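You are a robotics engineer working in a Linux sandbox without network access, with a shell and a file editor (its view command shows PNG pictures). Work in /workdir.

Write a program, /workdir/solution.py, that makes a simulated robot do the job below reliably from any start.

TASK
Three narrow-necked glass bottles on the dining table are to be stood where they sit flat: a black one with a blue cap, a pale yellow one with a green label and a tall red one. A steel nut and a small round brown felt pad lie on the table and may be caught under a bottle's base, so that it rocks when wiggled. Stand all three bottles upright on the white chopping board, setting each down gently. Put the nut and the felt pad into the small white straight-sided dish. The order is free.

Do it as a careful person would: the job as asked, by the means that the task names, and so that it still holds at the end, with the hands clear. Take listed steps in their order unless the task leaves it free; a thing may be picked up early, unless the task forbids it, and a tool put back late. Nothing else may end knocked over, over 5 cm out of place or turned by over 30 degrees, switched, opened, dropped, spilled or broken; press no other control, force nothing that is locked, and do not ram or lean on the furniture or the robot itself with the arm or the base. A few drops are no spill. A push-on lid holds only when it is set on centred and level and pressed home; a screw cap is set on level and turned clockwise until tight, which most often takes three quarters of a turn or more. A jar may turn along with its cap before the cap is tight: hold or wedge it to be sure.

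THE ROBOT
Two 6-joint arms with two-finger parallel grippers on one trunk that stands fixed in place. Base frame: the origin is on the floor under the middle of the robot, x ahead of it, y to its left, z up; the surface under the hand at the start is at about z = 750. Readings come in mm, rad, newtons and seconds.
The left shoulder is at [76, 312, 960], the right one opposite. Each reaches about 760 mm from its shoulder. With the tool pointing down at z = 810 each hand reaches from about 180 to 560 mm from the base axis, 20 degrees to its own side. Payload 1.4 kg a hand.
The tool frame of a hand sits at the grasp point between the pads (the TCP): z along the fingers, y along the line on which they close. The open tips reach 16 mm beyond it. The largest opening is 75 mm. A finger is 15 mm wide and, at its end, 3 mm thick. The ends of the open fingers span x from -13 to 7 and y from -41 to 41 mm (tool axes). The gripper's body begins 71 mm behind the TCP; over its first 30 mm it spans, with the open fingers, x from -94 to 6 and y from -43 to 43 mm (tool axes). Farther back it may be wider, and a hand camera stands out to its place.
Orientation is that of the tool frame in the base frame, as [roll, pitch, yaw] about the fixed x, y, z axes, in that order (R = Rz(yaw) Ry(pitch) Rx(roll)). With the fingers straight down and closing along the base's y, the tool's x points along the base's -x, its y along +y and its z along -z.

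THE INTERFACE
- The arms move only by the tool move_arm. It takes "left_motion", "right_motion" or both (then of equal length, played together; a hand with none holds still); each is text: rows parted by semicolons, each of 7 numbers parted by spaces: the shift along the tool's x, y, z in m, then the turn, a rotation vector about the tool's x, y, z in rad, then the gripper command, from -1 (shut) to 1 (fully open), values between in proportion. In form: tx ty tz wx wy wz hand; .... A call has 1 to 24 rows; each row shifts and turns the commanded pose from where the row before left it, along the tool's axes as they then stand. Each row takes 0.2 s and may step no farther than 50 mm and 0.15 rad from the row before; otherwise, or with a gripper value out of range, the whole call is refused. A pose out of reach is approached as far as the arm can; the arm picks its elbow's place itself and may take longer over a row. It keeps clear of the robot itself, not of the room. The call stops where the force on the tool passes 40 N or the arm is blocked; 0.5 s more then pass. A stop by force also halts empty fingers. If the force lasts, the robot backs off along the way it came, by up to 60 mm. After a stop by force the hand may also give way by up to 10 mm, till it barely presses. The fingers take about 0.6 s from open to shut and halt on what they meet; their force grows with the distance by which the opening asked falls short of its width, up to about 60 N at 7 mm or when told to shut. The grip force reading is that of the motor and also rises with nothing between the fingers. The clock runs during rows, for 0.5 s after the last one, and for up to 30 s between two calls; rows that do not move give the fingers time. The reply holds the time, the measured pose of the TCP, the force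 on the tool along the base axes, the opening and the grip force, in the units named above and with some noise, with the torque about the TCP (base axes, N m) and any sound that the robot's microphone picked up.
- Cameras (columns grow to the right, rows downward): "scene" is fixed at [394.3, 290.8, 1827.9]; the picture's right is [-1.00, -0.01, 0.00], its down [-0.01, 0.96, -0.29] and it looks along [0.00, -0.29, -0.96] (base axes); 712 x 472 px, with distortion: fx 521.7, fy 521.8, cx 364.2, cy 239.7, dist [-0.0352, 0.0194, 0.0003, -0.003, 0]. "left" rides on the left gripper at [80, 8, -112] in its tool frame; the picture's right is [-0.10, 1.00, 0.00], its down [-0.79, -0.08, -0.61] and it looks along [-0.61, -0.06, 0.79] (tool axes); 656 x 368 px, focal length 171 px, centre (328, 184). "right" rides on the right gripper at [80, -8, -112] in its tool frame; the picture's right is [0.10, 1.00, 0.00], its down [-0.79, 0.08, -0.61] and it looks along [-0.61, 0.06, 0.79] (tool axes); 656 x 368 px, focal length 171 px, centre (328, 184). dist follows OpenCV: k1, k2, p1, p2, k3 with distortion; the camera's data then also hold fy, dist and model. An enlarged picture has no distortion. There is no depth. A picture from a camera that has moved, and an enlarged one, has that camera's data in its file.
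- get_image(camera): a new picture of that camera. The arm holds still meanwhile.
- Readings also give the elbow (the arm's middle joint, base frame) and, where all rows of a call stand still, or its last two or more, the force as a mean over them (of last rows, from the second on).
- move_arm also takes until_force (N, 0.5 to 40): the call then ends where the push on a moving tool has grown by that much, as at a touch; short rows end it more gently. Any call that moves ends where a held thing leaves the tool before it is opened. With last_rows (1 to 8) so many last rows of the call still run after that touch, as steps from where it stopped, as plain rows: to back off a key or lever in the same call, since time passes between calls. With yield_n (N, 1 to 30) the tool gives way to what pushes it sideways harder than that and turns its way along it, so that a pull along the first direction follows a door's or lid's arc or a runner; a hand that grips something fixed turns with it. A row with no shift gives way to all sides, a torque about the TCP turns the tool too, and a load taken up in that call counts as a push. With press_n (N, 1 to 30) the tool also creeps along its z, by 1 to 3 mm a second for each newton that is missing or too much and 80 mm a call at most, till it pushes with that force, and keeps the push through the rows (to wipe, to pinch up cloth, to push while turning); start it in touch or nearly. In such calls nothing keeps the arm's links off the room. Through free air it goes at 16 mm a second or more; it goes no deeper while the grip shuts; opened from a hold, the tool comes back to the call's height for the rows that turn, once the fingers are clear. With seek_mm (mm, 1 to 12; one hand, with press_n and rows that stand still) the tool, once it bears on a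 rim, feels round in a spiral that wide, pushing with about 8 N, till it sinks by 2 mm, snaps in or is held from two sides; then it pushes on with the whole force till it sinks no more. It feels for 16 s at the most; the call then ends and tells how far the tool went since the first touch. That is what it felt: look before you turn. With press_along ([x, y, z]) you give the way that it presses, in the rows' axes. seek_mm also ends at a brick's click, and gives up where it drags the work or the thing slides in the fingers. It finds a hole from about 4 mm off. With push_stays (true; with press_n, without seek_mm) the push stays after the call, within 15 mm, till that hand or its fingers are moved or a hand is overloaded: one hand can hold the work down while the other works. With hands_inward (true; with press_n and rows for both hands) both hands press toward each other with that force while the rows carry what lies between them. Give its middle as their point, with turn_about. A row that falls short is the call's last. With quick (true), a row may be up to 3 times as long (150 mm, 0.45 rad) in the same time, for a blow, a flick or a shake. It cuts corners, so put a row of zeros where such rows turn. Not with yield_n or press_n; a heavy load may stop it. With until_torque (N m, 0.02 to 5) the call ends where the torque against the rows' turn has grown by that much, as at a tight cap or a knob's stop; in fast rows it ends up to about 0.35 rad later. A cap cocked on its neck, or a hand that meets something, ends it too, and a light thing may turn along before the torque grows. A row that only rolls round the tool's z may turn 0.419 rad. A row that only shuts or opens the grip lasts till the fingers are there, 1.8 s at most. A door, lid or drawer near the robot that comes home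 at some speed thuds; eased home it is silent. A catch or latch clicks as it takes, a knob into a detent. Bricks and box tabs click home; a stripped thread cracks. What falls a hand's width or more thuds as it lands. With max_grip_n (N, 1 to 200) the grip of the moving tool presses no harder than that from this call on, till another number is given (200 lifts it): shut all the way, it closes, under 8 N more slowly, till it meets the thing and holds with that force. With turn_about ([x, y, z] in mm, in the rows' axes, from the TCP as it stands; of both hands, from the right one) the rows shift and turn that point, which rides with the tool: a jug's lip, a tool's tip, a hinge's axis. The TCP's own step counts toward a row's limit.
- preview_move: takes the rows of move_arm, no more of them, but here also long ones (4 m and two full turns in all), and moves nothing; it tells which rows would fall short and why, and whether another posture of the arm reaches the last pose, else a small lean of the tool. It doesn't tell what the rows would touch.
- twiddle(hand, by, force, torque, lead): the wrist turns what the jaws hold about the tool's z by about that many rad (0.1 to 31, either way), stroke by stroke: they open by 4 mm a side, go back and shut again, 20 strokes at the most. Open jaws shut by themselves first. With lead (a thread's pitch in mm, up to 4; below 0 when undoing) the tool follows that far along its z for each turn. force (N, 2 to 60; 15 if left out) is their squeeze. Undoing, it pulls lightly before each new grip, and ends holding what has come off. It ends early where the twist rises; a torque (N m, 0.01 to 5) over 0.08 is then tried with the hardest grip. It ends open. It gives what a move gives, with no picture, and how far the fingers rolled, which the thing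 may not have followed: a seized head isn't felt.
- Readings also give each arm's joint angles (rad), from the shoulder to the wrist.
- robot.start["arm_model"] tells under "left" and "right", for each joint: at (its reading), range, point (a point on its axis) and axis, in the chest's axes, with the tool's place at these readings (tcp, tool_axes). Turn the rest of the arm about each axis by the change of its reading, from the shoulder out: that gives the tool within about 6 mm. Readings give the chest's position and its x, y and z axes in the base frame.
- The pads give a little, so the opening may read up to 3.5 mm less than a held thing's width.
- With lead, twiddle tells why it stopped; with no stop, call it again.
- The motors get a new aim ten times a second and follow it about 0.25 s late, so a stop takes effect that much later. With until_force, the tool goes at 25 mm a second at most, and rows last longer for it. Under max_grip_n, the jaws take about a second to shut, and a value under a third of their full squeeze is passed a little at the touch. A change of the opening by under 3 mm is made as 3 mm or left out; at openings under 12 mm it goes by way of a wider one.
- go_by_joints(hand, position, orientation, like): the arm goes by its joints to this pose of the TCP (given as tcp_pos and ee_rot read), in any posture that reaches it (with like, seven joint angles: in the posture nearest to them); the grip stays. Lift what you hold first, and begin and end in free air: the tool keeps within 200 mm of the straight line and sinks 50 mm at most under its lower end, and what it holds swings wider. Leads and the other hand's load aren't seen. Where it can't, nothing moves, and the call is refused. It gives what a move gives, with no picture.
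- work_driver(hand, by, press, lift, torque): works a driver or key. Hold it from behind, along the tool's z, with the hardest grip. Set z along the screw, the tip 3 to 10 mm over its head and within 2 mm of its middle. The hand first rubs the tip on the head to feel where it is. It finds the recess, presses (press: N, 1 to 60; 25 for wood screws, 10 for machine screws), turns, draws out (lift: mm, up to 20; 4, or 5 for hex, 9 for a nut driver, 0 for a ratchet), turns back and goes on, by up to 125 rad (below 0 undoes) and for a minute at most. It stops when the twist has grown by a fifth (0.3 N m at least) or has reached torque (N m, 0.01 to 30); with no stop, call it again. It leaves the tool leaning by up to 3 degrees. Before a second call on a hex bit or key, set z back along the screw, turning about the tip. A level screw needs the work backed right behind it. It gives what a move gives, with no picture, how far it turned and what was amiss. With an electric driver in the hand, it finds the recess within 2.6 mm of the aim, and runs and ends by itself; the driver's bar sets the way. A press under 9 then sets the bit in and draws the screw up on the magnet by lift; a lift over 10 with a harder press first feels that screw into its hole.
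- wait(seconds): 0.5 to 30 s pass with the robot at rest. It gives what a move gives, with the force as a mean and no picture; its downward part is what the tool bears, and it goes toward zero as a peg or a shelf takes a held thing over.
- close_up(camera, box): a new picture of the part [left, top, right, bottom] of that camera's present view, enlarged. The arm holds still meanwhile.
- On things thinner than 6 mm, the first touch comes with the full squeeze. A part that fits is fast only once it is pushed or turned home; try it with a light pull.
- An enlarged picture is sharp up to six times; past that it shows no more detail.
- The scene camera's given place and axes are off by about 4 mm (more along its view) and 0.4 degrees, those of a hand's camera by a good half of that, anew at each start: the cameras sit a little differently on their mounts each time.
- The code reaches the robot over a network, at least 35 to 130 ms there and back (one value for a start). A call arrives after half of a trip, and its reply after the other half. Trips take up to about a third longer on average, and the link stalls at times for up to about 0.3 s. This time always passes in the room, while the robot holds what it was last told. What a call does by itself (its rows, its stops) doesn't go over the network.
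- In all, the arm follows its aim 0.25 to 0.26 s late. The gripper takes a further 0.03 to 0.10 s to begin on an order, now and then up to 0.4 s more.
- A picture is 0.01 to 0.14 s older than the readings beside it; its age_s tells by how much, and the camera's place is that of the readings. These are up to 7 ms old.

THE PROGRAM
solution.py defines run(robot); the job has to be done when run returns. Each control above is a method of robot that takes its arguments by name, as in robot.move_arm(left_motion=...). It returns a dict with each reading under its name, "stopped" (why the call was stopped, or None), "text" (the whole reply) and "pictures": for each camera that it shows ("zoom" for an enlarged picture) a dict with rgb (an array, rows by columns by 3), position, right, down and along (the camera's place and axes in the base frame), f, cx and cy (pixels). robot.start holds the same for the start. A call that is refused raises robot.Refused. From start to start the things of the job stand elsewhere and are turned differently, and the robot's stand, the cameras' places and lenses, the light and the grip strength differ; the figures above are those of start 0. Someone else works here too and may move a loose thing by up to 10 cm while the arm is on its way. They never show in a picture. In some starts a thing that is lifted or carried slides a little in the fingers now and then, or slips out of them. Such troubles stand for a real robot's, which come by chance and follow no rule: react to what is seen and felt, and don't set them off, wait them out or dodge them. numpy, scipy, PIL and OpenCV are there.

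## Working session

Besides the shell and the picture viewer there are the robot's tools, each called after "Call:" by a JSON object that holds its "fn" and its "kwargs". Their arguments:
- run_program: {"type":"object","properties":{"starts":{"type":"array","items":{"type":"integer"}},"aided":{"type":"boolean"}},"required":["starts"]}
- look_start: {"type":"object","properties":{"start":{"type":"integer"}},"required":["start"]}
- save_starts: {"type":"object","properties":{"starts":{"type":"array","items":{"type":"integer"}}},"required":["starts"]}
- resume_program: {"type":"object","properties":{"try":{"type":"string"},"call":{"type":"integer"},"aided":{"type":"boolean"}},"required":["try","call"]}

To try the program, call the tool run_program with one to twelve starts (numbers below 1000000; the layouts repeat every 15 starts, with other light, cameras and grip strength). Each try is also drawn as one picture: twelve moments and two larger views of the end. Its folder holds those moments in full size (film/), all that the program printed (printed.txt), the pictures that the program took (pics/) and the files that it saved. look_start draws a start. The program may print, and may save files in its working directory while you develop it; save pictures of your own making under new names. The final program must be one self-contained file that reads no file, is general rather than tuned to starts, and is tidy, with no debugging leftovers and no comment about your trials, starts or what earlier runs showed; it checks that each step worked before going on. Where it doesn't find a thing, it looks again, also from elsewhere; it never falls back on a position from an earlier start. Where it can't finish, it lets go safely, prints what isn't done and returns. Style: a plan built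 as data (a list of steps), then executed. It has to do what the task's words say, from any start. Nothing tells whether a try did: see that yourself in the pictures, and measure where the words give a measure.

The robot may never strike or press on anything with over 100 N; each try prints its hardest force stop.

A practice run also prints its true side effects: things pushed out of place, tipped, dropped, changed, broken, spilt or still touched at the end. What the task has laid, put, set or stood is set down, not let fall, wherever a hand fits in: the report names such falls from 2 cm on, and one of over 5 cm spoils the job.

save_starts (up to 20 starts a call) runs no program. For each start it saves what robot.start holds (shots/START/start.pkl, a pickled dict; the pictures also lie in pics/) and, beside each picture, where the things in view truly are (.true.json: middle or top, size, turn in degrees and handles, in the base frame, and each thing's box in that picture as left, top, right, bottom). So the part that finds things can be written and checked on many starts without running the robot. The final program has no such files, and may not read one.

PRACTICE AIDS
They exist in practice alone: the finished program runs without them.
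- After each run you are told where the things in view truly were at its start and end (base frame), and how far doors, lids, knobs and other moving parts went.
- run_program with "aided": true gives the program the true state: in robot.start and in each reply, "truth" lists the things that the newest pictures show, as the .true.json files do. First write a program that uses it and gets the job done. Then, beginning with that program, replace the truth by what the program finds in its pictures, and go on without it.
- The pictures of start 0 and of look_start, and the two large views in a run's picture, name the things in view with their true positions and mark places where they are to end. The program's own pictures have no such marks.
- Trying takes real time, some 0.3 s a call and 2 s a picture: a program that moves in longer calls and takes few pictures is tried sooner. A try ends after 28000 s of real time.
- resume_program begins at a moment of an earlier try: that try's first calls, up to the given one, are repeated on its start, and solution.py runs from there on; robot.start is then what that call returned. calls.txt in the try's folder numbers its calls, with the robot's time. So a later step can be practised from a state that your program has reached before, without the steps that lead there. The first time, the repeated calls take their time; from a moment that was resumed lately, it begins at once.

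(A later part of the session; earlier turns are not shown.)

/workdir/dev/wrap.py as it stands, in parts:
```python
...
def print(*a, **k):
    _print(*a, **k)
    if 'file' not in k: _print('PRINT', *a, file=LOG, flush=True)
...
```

View /tmp/ends.png

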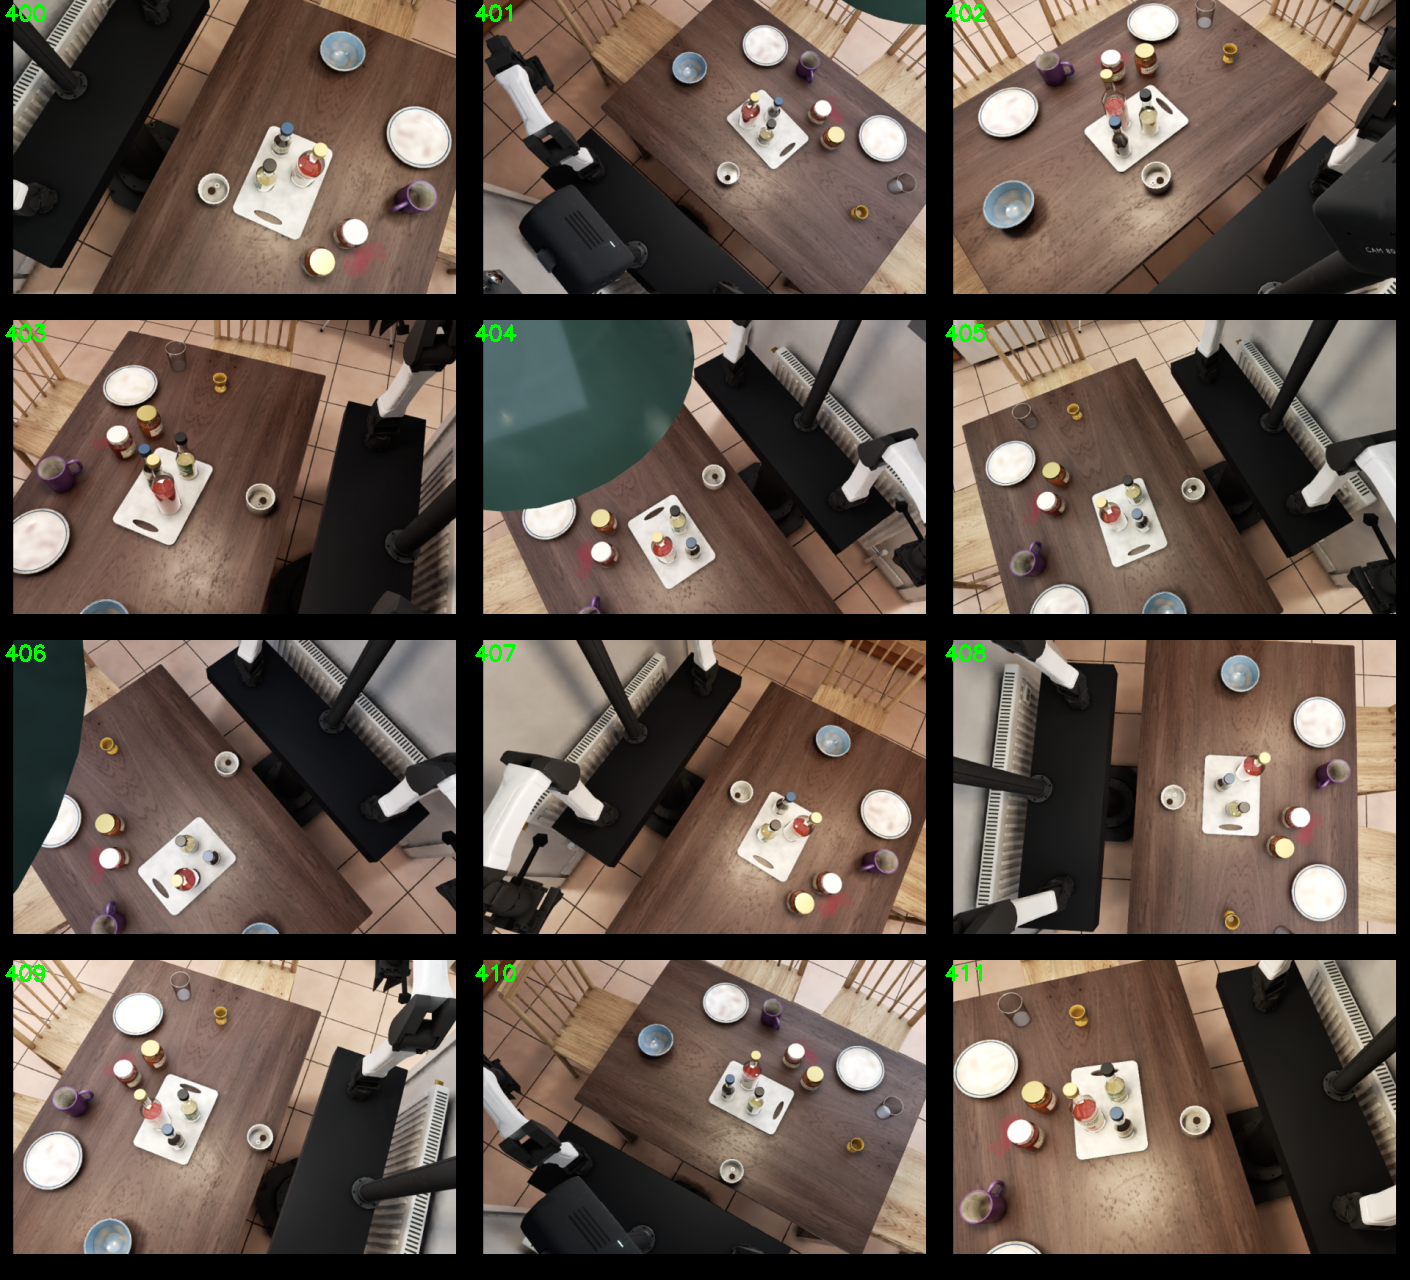

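Call:
{"fn": "run_program", "kwargs": {"starts": [412,413,414,415,416,417,418,419,420,421,422,423], "aided": false}}

```text
start 412: the program ran to its end; ended at 250 s after 217 calls; force stops 0; side effects: none; picture: runs/040_start412/film.png
truly, at the start (base frame, mm): soy sauce bottle middle [288.0, 222.0, 835.0], turned 125.0 degrees; chopping board middle [586.0, -7.0, 755.0], turned -85.0 degrees; steel nut middle [415.0, 263.0, 753.0], turned 127.0 degrees; ramekin middle [390.0, 53.0, 773.0], turned -115.0 degrees; salad dressing bottle middle [513.0, -271.0, 845.0], turned 51.0 degrees; felt pad middle [394.0, -36.0, 752.0], turned 79.0 degrees; rosehip syrup bottle middle [524.0, 311.0, 875.0], turned -72.0 degrees; used cereal bowl middle [600.0, 450.0, 780.0], turned -90.0 degrees
truly, at the end (base frame, mm): soy sauce bottle middle [535.0, 77.0, 846.0], turned 97.0 degrees; chopping board middle [586.0, -7.0, 755.0], turned -85.0 degrees; steel nut middle [401.0, 61.0, 757.0], turned -11.0 degrees; ramekin middle [392.0, 52.0, 773.0], turned -115.0 degrees; salad dressing bottle middle [551.0, -39.0, 856.0], turned 75.0 degrees; felt pad middle [382.0, 60.0, 756.0], turned 162.0 degrees; rosehip syrup bottle middle [625.0, 35.0, 886.0], turned -98.0 degrees
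Done: the bottles stand on the board, and the nut and the felt pad lie in the dish.

start 413: the program ran to its end; ended at 236 s after 202 calls; force stops 0; side effects: none; picture: runs/040_start413/film.png
truly, at the start (base frame, mm): soy sauce bottle middle [301.0, 165.0, 835.0], turned 91.0 degrees; chopping board middle [579.0, 25.0, 755.0], turned -91.0 degrees; steel nut middle [413.0, 296.0, 753.0], turned -90.0 degrees; ramekin middle [353.0, 68.0, 773.0], turned 62.0 degrees; salad dressing bottle middle [369.0, -60.0, 845.0], turned -9.0 degrees; felt pad middle [353.0, -257.0, 752.0], turned 67.0 degrees; rosehip syrup bottle middle [546.0, 246.0, 875.0], turned -99.0 degrees
truly, at the end (base frame, mm): soy sauce bottle middle [531.0, 106.0, 846.0], turned 128.0 degrees; chopping board middle [579.0, 25.0, 755.0], turned -91.0 degrees; steel nut middle [352.0, 80.0, 757.0], turned -169.0 degrees; ramekin middle [354.0, 67.0, 773.0], turned 64.0 degrees; salad dressing bottle middle [523.0, -3.0, 856.0], turned 8.0 degrees; felt pad middle [346.0, 60.0, 756.0], turned 111.0 degrees; rosehip syrup bottle middle [613.0, 44.0, 886.0], turned -117.0 degrees
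Done: the bottles stand on the board, and the nut and the felt pad lie in the dish.

start 414: the program ran to its end; ended at 316 s after 255 calls; force stops 0; side effects: none; picture: runs/040_start414/film.png
truly, at the start (base frame, mm): soy sauce bottle middle [311.0, 90.0, 835.0], turned 6.0 degrees; chopping board middle [576.0, 24.0, 755.0], turned 87.0 degrees; steel nut middle [377.0, 68.0, 753.0], turned 142.0 degrees; ramekin middle [387.0, -82.0, 773.0], turned 131.0 degrees; salad dressing bottle middle [427.0, -306.0, 845.0], turned -125.0 degrees; felt pad middle [306.0, -96.0, 752.0], turned 58.0 degrees; rosehip syrup bottle middle [455.0, 275.0, 875.0], turned 24.0 degrees
truly, at the end (base frame, mm): soy sauce bottle middle [616.0, -2.0, 846.0], turned -24.0 degrees; chopping board middle [576.0, 24.0, 755.0], turned 87.0 degrees; steel nut middle [393.0, -93.0, 757.0], turned 98.0 degrees; ramekin middle [387.0, -82.0, 773.0], turned 130.0 degrees; salad dressing bottle middle [540.0, -56.0, 856.0], turned -96.0 degrees; felt pad middle [381.0, -75.0, 756.0], turned 157.0 degrees; rosehip syrup bottle middle [530.0, 50.0, 886.0], turned 0.0 degrees
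Done: the bottles stand on the board, and the nut and the felt pad lie in the dish.

start 415: the program ran to its end; ended at 247 s after 211 calls; force stops 0; side effects: none; picture: runs/040_start415/film.png
truly, at the start (base frame, mm): soy sauce bottle middle [442.0, 110.0, 835.0], turned 25.0 degrees; chopping board middle [590.0, 20.0, 755.0], turned -90.0 degrees; steel nut middle [340.0, 116.0, 753.0], turned 70.0 degrees; ramekin middle [425.0, -88.0, 773.0], turned 71.0 degrees; salad dressing bottle middle [297.0, -215.0, 845.0], turned -123.0 degrees; felt pad middle [450.0, -256.0, 752.0], turned -94.0 degrees; rosehip syrup bottle middle [717.0, 272.0, 875.0], turned -41.0 degrees; used cereal bowl middle [600.0, 450.0, 780.0], turned -90.0 degrees
truly, at the end (base frame, mm): soy sauce bottle middle [550.0, 57.0, 846.0], turned 25.0 degrees; chopping board middle [590.0, 20.0, 755.0], turned -90.0 degrees; steel nut middle [441.0, -102.0, 757.0], turned -105.0 degrees; ramekin middle [428.0, -86.0, 773.0], turned 70.0 degrees; salad dressing bottle middle [581.0, -25.0, 856.0], turned -75.0 degrees; felt pad middle [417.0, -93.0, 756.0], turned -70.0 degrees; rosehip syrup bottle middle [630.0, 108.0, 886.0], turned -57.0 degrees
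Done: the bottles stand on the board, and the nut and the felt pad lie in the dish.

start 416: the program ran to its end; ended at 263 s after 238 calls; force stops 0; side effects: none; picture: runs/040_start416/film.png
truly, at the start (base frame, mm): soy sauce bottle middle [467.0, 206.0, 835.0], turned 153.0 degrees; chopping board middle [629.0, -37.0, 755.0], turned -98.0 degrees; steel nut middle [457.0, -62.0, 753.0], turned -90.0 degrees; ramekin middle [383.0, -42.0, 773.0], turned 69.0 degrees; salad dressing bottle middle [326.0, -307.0, 845.0], turned -74.0 degrees; felt pad middle [530.0, -255.0, 752.0], turned 119.0 degrees; rosehip syrup bottle middle [663.0, 194.0, 875.0], turned 70.0 degrees; used cereal bowl middle [600.0, 350.0, 780.0], turned -90.0 degrees
truly, at the end (base frame, mm): soy sauce bottle middle [674.0, -22.0, 846.0], turned 126.0 degrees; chopping board middle [629.0, -37.0, 755.0], turned -98.0 degrees; steel nut middle [376.0, -30.0, 757.0], turned -159.0 degrees; ramekin middle [383.0, -42.0, 773.0], turned 69.0 degrees; salad dressing bottle middle [580.0, -66.0, 856.0], turned -43.0 degrees; felt pad middle [377.0, -59.0, 756.0], turned -178.0 degrees; rosehip syrup bottle middle [594.0, 28.0, 886.0], turned 54.0 degrees
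felt pad: the felt pad is not where it was seen
Done: the bottles stand on the board, and the nut and the felt pad lie in the dish.

start 417: the program ran to its end; ended at 223 s after 204 calls; force stops 0; side effects: none; picture: runs/040_start417/film.png
truly, at the start (base frame, mm): soy sauce bottle middle [515.0, 223.0, 835.0], turned 150.0 degrees; chopping board middle [590.0, -80.0, 755.0], turned -90.0 degrees; steel nut middle [418.0, 147.0, 753.0], turned 84.0 degrees; ramekin middle [405.0, -11.0, 773.0], turned -66.0 degrees; salad dressing bottle middle [327.0, -260.0, 845.0], turned 73.0 degrees; felt pad middle [303.0, -149.0, 752.0], turned 48.0 degrees; rosehip syrup bottle middle [523.0, 132.0, 875.0], turned 21.0 degrees; used cereal bowl middle [600.0, 350.0, 780.0], turned -90.0 degrees
truly, at the end (base frame, mm): soy sauce bottle middle [548.0, 6.0, 846.0], turned 128.0 degrees; chopping board middle [590.0, -80.0, 755.0], turned -90.0 degrees; steel nut middle [404.0, 4.0, 757.0], turned 25.0 degrees; ramekin middle [406.0, -10.0, 773.0], turned -66.0 degrees; salad dressing bottle middle [547.0, -109.0, 856.0], turned 97.0 degrees; felt pad middle [397.0, -17.0, 756.0], turned 56.0 degrees; rosehip syrup bottle middle [629.0, -46.0, 886.0], turned 10.0 degrees
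Done: the bottles stand on the board, and the nut and the felt pad lie in the dish.

start 418: the program ran to its end; ended at 230 s after 212 calls; force stops 0; side effects: none; picture: runs/040_start418/film.png
truly, at the start (base frame, mm): soy sauce bottle middle [354.0, 91.0, 835.0], turned 149.0 degrees; chopping board middle [619.0, 1.0, 755.0], turned 85.0 degrees; steel nut middle [323.0, 16.0, 753.0], turned 35.0 degrees; ramekin middle [339.0, -58.0, 773.0], turned 15.0 degrees; salad dressing bottle middle [347.0, -168.0, 845.0], turned 133.0 degrees; felt pad middle [495.0, -237.0, 752.0], turned 9.0 degrees; rosehip syrup bottle middle [610.0, 239.0, 875.0], turned 39.0 degrees
truly, at the end (base frame, mm): soy sauce bottle middle [665.0, -36.0, 846.0], turned 120.0 degrees; chopping board middle [619.0, 1.0, 755.0], turned 85.0 degrees; steel nut middle [342.0, -46.0, 757.0], turned 30.0 degrees; ramekin middle [341.0, -58.0, 773.0], turned 15.0 degrees; salad dressing bottle middle [568.0, -68.0, 856.0], turned 156.0 degrees; felt pad middle [332.0, -68.0, 756.0], turned 41.0 degrees; rosehip syrup bottle middle [605.0, 34.0, 886.0], turned 19.0 degrees
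Done: the bottles stand on the board, and the nut and the felt pad lie in the dish.

start 419: the program ran to its end; ended at 245 s after 221 calls; force stops 0; side effects: none; picture: runs/040_start419/film.png
truly, at the start (base frame, mm): soy sauce bottle middle [321.0, 297.0, 835.0], turned 147.0 degrees; chopping board middle [590.0, 70.0, 755.0], turned -90.0 degrees; steel nut middle [454.0, 174.0, 753.0], turned -46.0 degrees; ramekin middle [338.0, -37.0, 773.0], turned -59.0 degrees; salad dressing bottle middle [338.0, -205.0, 845.0], turned 174.0 degrees; felt pad middle [306.0, -134.0, 752.0], turned 42.0 degrees; rosehip syrup bottle middle [566.0, 275.0, 875.0], turned -99.0 degrees
truly, at the end (base frame, mm): soy sauce bottle middle [547.0, 146.0, 846.0], turned 123.0 degrees; chopping board middle [590.0, 70.0, 755.0], turned -90.0 degrees; steel nut middle [337.0, -27.0, 757.0], turned -105.0 degrees; ramekin middle [338.0, -36.0, 773.0], turned -59.0 degrees; salad dressing bottle middle [536.0, 39.0, 856.0], turned -154.0 degrees; felt pad middle [328.0, -44.0, 756.0], turned 142.0 degrees; rosehip syrup bottle middle [628.0, 86.0, 886.0], turned -119.0 degrees
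Done: the bottles stand on the board, and the nut and the felt pad lie in the dish.

start 420: the program ran to its end; ended at 234 s after 215 calls; force stops 0; side effects: none; picture: runs/040_start420/film.png
truly, at the start (base frame, mm): soy sauce bottle middle [423.0, 269.0, 835.0], turned -45.0 degrees; chopping board middle [582.0, 63.0, 755.0], turned 85.0 degrees; steel nut middle [398.0, -16.0, 753.0], turned 4.0 degrees; ramekin middle [325.0, 73.0, 773.0], turned -121.0 degrees; salad dressing bottle middle [411.0, -239.0, 845.0], turned -138.0 degrees; felt pad middle [506.0, -228.0, 752.0], turned -155.0 degrees; rosehip syrup bottle middle [586.0, 278.0, 875.0], turned 102.0 degrees; used cereal bowl middle [600.0, 400.0, 780.0], turned -90.0 degrees
truly, at the end (base frame, mm): soy sauce bottle middle [542.0, 103.0, 846.0], turned -63.0 degrees; chopping board middle [582.0, 63.0, 755.0], turned 85.0 degrees; steel nut middle [322.0, 93.0, 757.0], turned 20.0 degrees; ramekin middle [325.0, 76.0, 773.0], turned -119.0 degrees; salad dressing bottle middle [528.0, -1.0, 856.0], turned -114.0 degrees; felt pad middle [314.0, 66.0, 756.0], turned -108.0 degrees; rosehip syrup bottle middle [619.0, 39.0, 886.0], turned 79.0 degrees
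Done: the bottles stand on the board, and the nut and the felt pad lie in the dish.

start 421: the program ran to its end; ended at 272 s after 233 calls; force stops 0; side effects: none; picture: runs/040_start421/film.png
truly, at the start (base frame, mm): soy sauce bottle middle [414.0, 216.0, 835.0], turned 47.0 degrees; chopping board middle [633.0, 58.0, 755.0], turned 3.0 degrees; steel nut middle [328.0, 60.0, 753.0], turned 49.0 degrees; ramekin middle [312.0, -130.0, 773.0], turned -10.0 degrees; salad dressing bottle middle [330.0, -327.0, 845.0], turned -176.0 degrees; felt pad middle [488.0, -301.0, 752.0], turned -66.0 degrees; rosehip syrup bottle middle [553.0, 230.0, 875.0], turned 31.0 degrees; used cereal bowl middle [600.0, 400.0, 780.0], turned -90.0 degrees
truly, at the end (base frame, mm): soy sauce bottle middle [549.0, 93.0, 846.0], turned 37.0 degrees; chopping board middle [633.0, 58.0, 755.0], turned 3.0 degrees; steel nut middle [324.0, -118.0, 757.0], turned -74.0 degrees; ramekin middle [312.0, -127.0, 773.0], turned -10.0 degrees; salad dressing bottle middle [583.0, 15.0, 856.0], turned -145.0 degrees; felt pad middle [302.0, -133.0, 756.0], turned -8.0 degrees; rosehip syrup bottle middle [647.0, 95.0, 886.0], turned 23.0 degrees
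felt pad: the felt pad is not where it was seen
Done: the bottles stand on the board, and the nut and the felt pad lie in the dish.

start 422: the program ran to its end; ended at 256 s after 237 calls; force stops 0; side effects: none; picture: runs/040_start422/film.png
truly, at the start (base frame, mm): soy sauce bottle middle [404.0, 244.0, 835.0], turned 100.0 degrees; chopping board middle [590.0, -30.0, 755.0], turned -90.0 degrees; steel nut middle [277.0, 132.0, 753.0], turned 101.0 degrees; ramekin middle [395.0, 31.0, 773.0], turned -24.0 degrees; salad dressing bottle middle [389.0, -339.0, 845.0], turned 61.0 degrees; felt pad middle [400.0, -110.0, 752.0], turned -23.0 degrees; rosehip syrup bottle middle [505.0, 256.0, 875.0], turned 96.0 degrees; used cereal bowl middle [600.0, 400.0, 780.0], turned -90.0 degrees
truly, at the end (base frame, mm): soy sauce bottle middle [550.0, 54.0, 846.0], turned 83.0 degrees; chopping board middle [590.0, -30.0, 755.0], turned -90.0 degrees; steel nut middle [403.0, 48.0, 757.0], turned 10.0 degrees; ramekin middle [395.0, 33.0, 773.0], turned -23.0 degrees; salad dressing bottle middle [549.0, -60.0, 856.0], turned 94.0 degrees; felt pad middle [379.0, 35.0, 756.0], turned -19.0 degrees; rosehip syrup bottle middle [632.0, 5.0, 886.0], turned 74.0 degrees
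felt pad: the felt pad is not where it was seen
Done: the bottles stand on the board, and the nut and the felt pad lie in the dish.

start 423: the program ran to its end; ended at 240 s after 212 calls; force stops 0; side effects: none; picture: runs/040_start423/film.png
truly, at the start (base frame, mm): soy sauce bottle middle [389.0, 112.0, 835.0], turned -10.0 degrees; chopping board middle [590.0, 20.0, 755.0], turned -90.0 degrees; steel nut middle [300.0, 114.0, 753.0], turned 23.0 degrees; ramekin middle [381.0, 0.0, 773.0], turned -92.0 degrees; salad dressing bottle middle [506.0, -171.0, 845.0], turned -106.0 degrees; felt pad middle [358.0, -158.0, 752.0], turned -160.0 degrees; rosehip syrup bottle middle [596.0, 283.0, 875.0], turned 117.0 degrees
truly, at the end (base frame, mm): soy sauce bottle middle [551.0, 52.0, 846.0], turned -7.0 degrees; chopping board middle [590.0, 20.0, 755.0], turned -90.0 degrees; steel nut middle [378.0, 14.0, 757.0], turned -43.0 degrees; ramekin middle [380.0, -1.0, 773.0], turned -95.0 degrees; salad dressing bottle middle [592.0, -28.0, 856.0], turned -95.0 degrees; felt pad middle [372.0, -8.0, 756.0], turned -145.0 degrees; rosehip syrup bottle middle [638.0, 106.0, 886.0], turned 100.0 degrees
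nut: the nut is not where it was seen
Done: the bottles stand on the board, and the nut and the felt pad lie in the dish.
```

```bash
cd /workdir && md5sum solution.py dev/cand_v3.py && grep -n -E "^(import|from) " solution.py && echo "-- file access / aids / trial talk:" && grep -n -i -E "truth|aided|pickle|imwrite|imread|np\.(load|save)|[^._a-z]open\(|trial|earlier run|start [0-9]|debug|todo|fixme" solution.py; echo "-- prints:"; grep -n "print(" solution.py | cut -c1-130; echo "-- comments in the middle part:"; sed -n 420,1130p solution.py | grep -E '#|"""' | sed -E 's/^ +//' | cut -c1-150
```

```text
d7b0a52961b76d8fa4dada2ed248c22d  solution.py
d7b0a52961b76d8fa4dada2ed248c22d  dev/cand_v3.py
6:import copy
7:import itertools
8:from collections import namedtuple
10:import cv2
11:import numpy as np
12:from scipy import ndimage
13:from scipy.optimize import least_squares
14:from scipy.spatial.transform import Rotation, Slerp
-- file access / aids / trial talk:
1229:    def open(self, opening):
-- prints:
1574:            print(f"{step.name}: {trouble}")
1607:                print(f"Not done: the {name} is not {'seen ' * (name not in self.layout.places)}{where}.")
1609:            print("Done: the bottles stand on the board, and the nut and the felt pad lie in the dish.")
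1618:            print(trouble)
1647:        print(trouble)
-- comments in the middle part:
"""Tool poses that pull a fallen bottle's cap straight up, and then over the edge of its foot until it stands.
"""
"""The cheapest way to stand a fallen bottle up where it lies."""
"""The TCP that puts the middle of the fingertips over a point, their lowest corner at its level."""
"""Where the fingertips go so that the wedge of the fingers is centred in the dish."""
"""Cost of posts in the way of the hand camera, over a run of poses."""
"""The cheapest way to take the nut or the pad to the dish and lay it beside what is there."""
"""Tool poses that carry a small thing low over the table and then just over the dish's rim."""
"""The list of steps for the named things.  A small thing goes before the bottles if it has more room then."""
"""Joint angles along the freest of a few ways from one posture to another."""
# ---------------------------------------------------------------- pictures
"""A picture with its camera; twist and then shift take the camera as read to where it truly is."""
"""The picture's colours at a grid of points (rows, columns, 3)."""
"""This view enlarged, with close-ups of it pasted in."""
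"""Box for a close-up that shows everything within reach of a point."""
"""The turn of the camera that lines up the picture's straight edges with the room's three axes."""
"""The colour of the brightest pale parts among some pixels."""
"""For each colour that matters, how much each pixel is of it (0 to 1)."""
"""The colour gradient (row + i column), squared; hue weighs more than brightness, which shadows change."""
"""Squared gradients whose size levels off at 1, from floor times the common size on."""
"""How well the edges follow a closed outline (complex: row + i column) laid round each pixel."""
"""The mean over a ring (radii in pixels) round each pixel."""
"""The mean within an outline round each pixel."""
# ---------------------------------------------------------------- finding things
WORK_LOW, WORK_HIGH = np.array([220.0, -560.0]), np.array([840.0, 560.0])  # the part of the table within reach
"""A white oblong with wood round it and in its hand hole.  With the hole hidden, neither end is used."""
"""From a half to one, by how well the colour round each pixel suits a bottle's liquid.  Black tells nothing."""
"""The round top of a cap of the right colour, over a liquid of the right colour."""
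"""The outline of a bottle on its side, with the right colours at its ends: the cap's middle, and its yaw."""
"""A round rim with white inside it and mostly not outside."""
"""The felt pad is a plain disc and the nut a ring; scale is in pixels a millimetre."""
"""The nut or the pad from afar, where what lies round it counts too."""
"""The best match over a range of sizes; a thing that looks larger is that much nearer."""
"""The top of the nut or the pad, near where it is expected."""
"""Posts that cover whatever else stands on the table."""
"""The top of a cap seen from the side, near where it is expected; its width tells the distance."""
"""The dish from close by: its rim is a thin bright ring, whose size tells the distance."""
# ---------------------------------------------------------------- cameras
"""Takes pictures; what derives from it says how the camera's readings are to be corrected."""
"""The view, three times as sharp where it shows the part of the table within reach."""
"""The fixed camera.  What its picture is turned by beyond the play of its mount is the room's own turn."""
"""Find out from the room's edges how the camera sits on its mount."""
# ---------------------------------------------------------------- where a hand truly is
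JOINT_DOUBT = np.array([0.01, 0.013, 0.01, 0.027, 0.027, 0.04])  # rad by which a joint's reading may be off
"""How the TCP shifts and how the tool turns with each joint (one column a joint)."""
"""A Kalman filter over the offsets of an arm's joint readings and the place of the thing at hand."""
"""Take in measurements: by how much each misses its forecast, its slopes over the state, its noise.
"""
# ---------------------------------------------------------------- moving a hand
STIFFNESS = np.array([80.0, 80.0, 80.0, 10.0, 10.0, 10.0])  # N m a rad
DEAD_BAND = np.array([3.0, 8.0, 8.0, 6.0, 3.0, 4.0]) / 1000  # rad by which friction holds a joint back
"""How far each joint's command has to lead for one newton hanging from the TCP."""
"""One arm with its camera.  Poses are true ones: it allows for sag, friction and the error of its readings."""
self.aim = self.read_pose()  # the pose last commanded
self.opening = FULL_OPENING  # the opening last commanded
self.held = 0.0  # the width of what the fingers hold
self.grip_height = TABLE  # how high the TCP was when it took that up
"""Make the present posture the goal, with nothing borne."""
"""A view of the hand camera.  With room_yaw, the room's edges in it tell how the hand is truly turned."""
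"""Take in that the camera sees the target at a point, less surely along its line of sight."""
"""Take in that the TCP is at a known height."""
"""The weight that hangs from the hand, told by how far the joints give; below 0 it presses down."""
```

```bash
cd /workdir && python3 - <<'E'
import numpy as np, cv2, glob
D={412:((586,-7,-85),(392,52),(535,77,846),(551,-39,856),(625,35,886),(401,61),(382,60)),
413:((579,25,-91),(354,67),(531,106,846),(523,-3,856),(613,44,886),(352,80),(346,60)),
414:((576,24,87),(387,-82),(616,-2,846),(540,-56,856),(530,50,886),(393,-93),(381,-75)),
415:((590,20,-90),(428,-86),(550,57,846),(581,-25,856),(630,108,886),(441,-102),(417,-93)),
416:((629,-37,-98),(383,-42),(674,-22,846),(580,-66,856),(594,28,886),(376,-30),(377,-59)),
417:((590,-80,-90),(406,-10),(548,6,846),(547,-109,856),(629,-46,886),(404,4),(397,-17)),
418:((619,1,85),(341,-58),(665,-36,846),(568,-68,856),(605,34,886),(342,-46),(332,-68)),
419:((590,70,-90),(338,-36),(547,146,846),(536,39,856),(628,86,886),(337,-27),(328,-44)),
420:((582,63,85),(325,76),(542,103,846),(528,-1,856),(619,39,886),(322,93),(314,66)),
421:((633,58,3),(312,-127),(549,93,846),(583,15,856),(647,95,886),(324,-118),(302,-133)),
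422:((590,-30,-90),(395,33),(550,54,846),(549,-60,856),(632,5,886),(403,48),(379,35)),
423:((590,20,-90),(380,-1),(551,52,846),(592,-28,856),(638,106,886),(378,14),(372,-8))}
for s,(b,d,*t) in D.items():
    a=np.radians(b[2]); R=np.array([[np.cos(a),np.sin(a)],[-np.sin(a),np.cos(a)]]); m=[]
    for p,r,h in zip(t[:3],(25,28,34),(170,190,250)):
        uv=R@(np.array(p[:2])-b[:2]); m.append((round(min(140-abs(uv[0]),100-abs(uv[1]))-r), p[2]-h/2-761))
    print(s,m,[round(np.hypot(p[0]-d[0],p[1]-d[1])) for p in t[3:]])
tiles=[]
for s in D:
    im=cv2.imread(sorted(glob.glob(f'runs/040_start{s}/film/*.png'))[-1]); k=min(470/im.shape[1],300/im.shape[0]); im=cv2.resize(im,None,fx=k,fy=k,interpolation=cv2.INTER_AREA)
    t=np.zeros((300,470,3),np.uint8); t[:im.shape[0],:im.shape[1]]=im; cv2.putText(t,str(s),(4,20),0,0.7,(0,255,0),2); tiles.append(t)
cv2.imwrite('/tmp/ends2.png',np.vstack([np.hstack(tiles[i:i+3]) for i in range(0,12,3)]))
E
grep -v '^Done' runs/039_start*/printed.txt runs/040_start*/printed.txt | cut -d/ -f2- ; cp solution.py dev/good_v3.py
```

```text
412 [(27, 0.0), (34, 0.0), (23, 0.0)] [13, 13]
413 [(26, 0.0), (16, 0.0), (32, 0.0)] [13, 11]
414 [(34, 0.0), (30, 0.0), (19, 0.0)] [13, 9]
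415 [(35, 0.0), (63, 0.0), (18, 0.0)] [21, 13]
416 [(33, 0.0), (28, 0.0), (22, 0.0)] [14, 18]
417 [(29, 0.0), (29, 0.0), (27, 0.0)] [14, 11]
418 [(26, 0.0), (27, 0.0), (49, 0.0)] [12, 13]
419 [(32, 0.0), (18, 0.0), (28, 0.0)] [9, 13]
420 [(32, 0.0), (24, 0.0), (27, 0.0)] [17, 15]
421 [(33, 0.0), (32, 0.0), (30, 0.0)] [15, 12]
422 [(31, 0.0), (31, 0.0), (24, 0.0)] [17, 16]
423 [(36, 0.0), (64, 0.0), (18, 0.0)] [15, 11]
039_start402/printed.txt:nut: the nut is not where it was seen
039_start404/printed.txt:nut: the nut is not where it was seen
039_start405/printed.txt:nut: the nut is not where it was seen
039_start406/printed.txt:felt pad: the felt pad is not where it was seen
039_start411/printed.txt:black bottle: the right hand lost its grip
039_start411/printed.txt:yellow bottle: the left hand lost its grip
040_start416/printed.txt:felt pad: the felt pad is not where it was seen
040_start421/printed.txt:felt pad: the felt pad is not where it was seen
040_start422/printed.txt:felt pad: the felt pad is not where it was seen
040_start423/printed.txt:nut: the nut is not where it was seen
```

View /tmp/ends2.png

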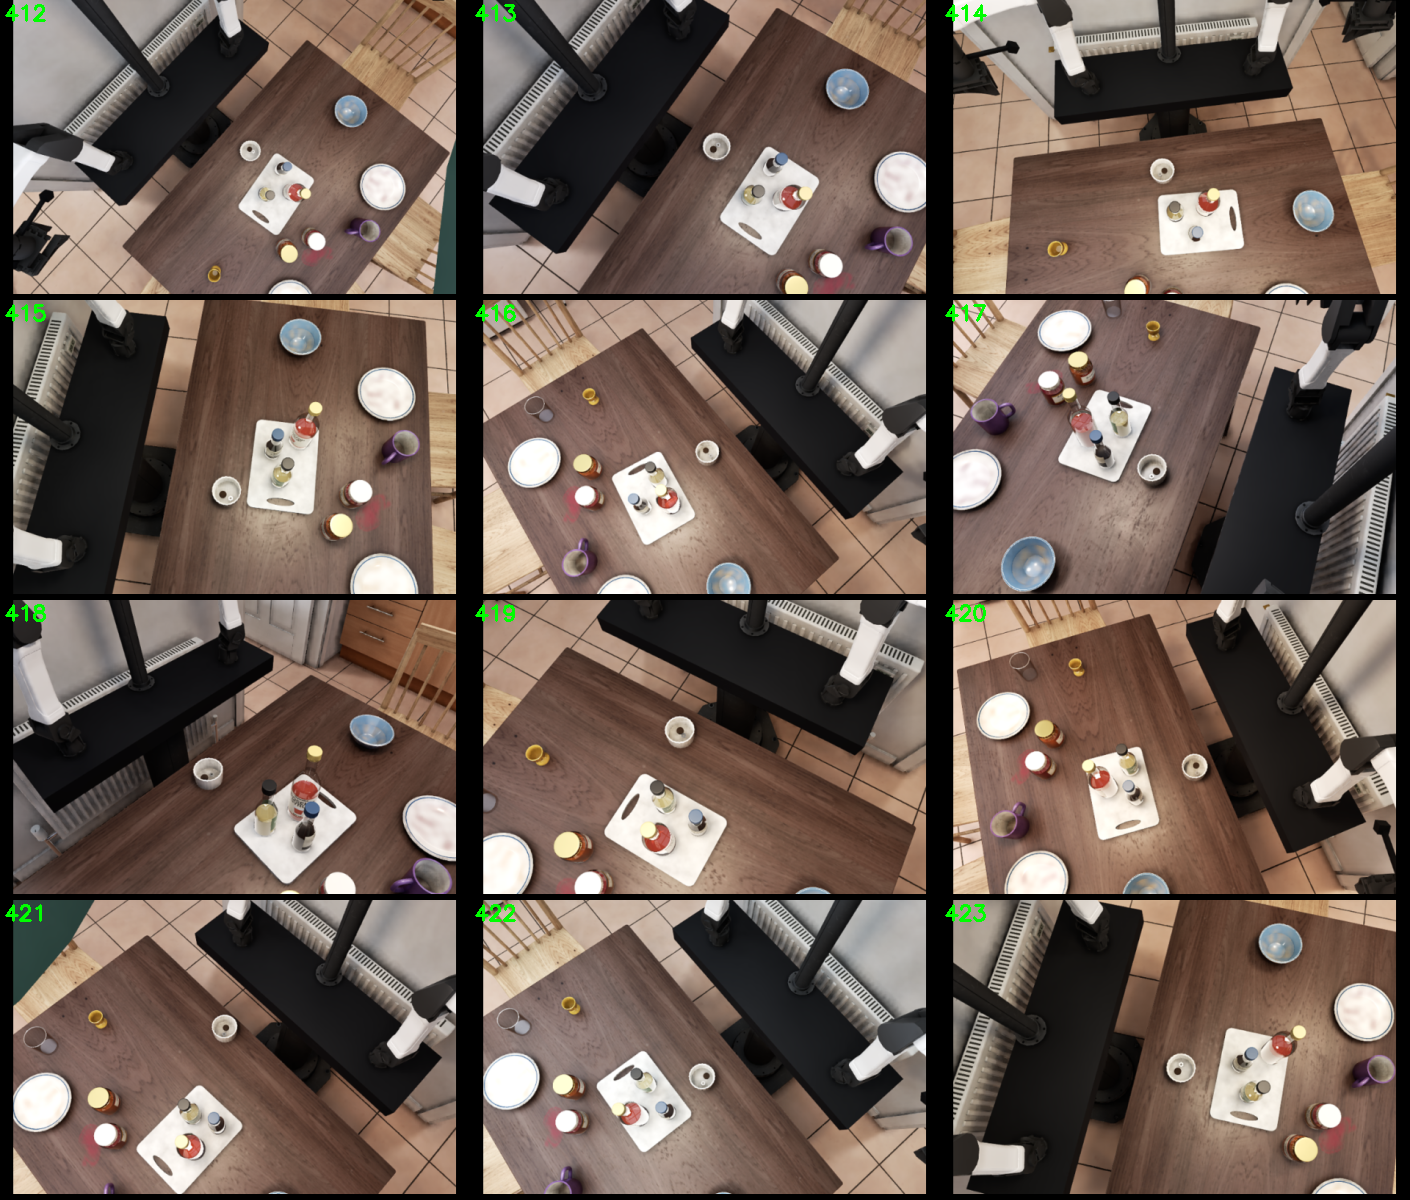

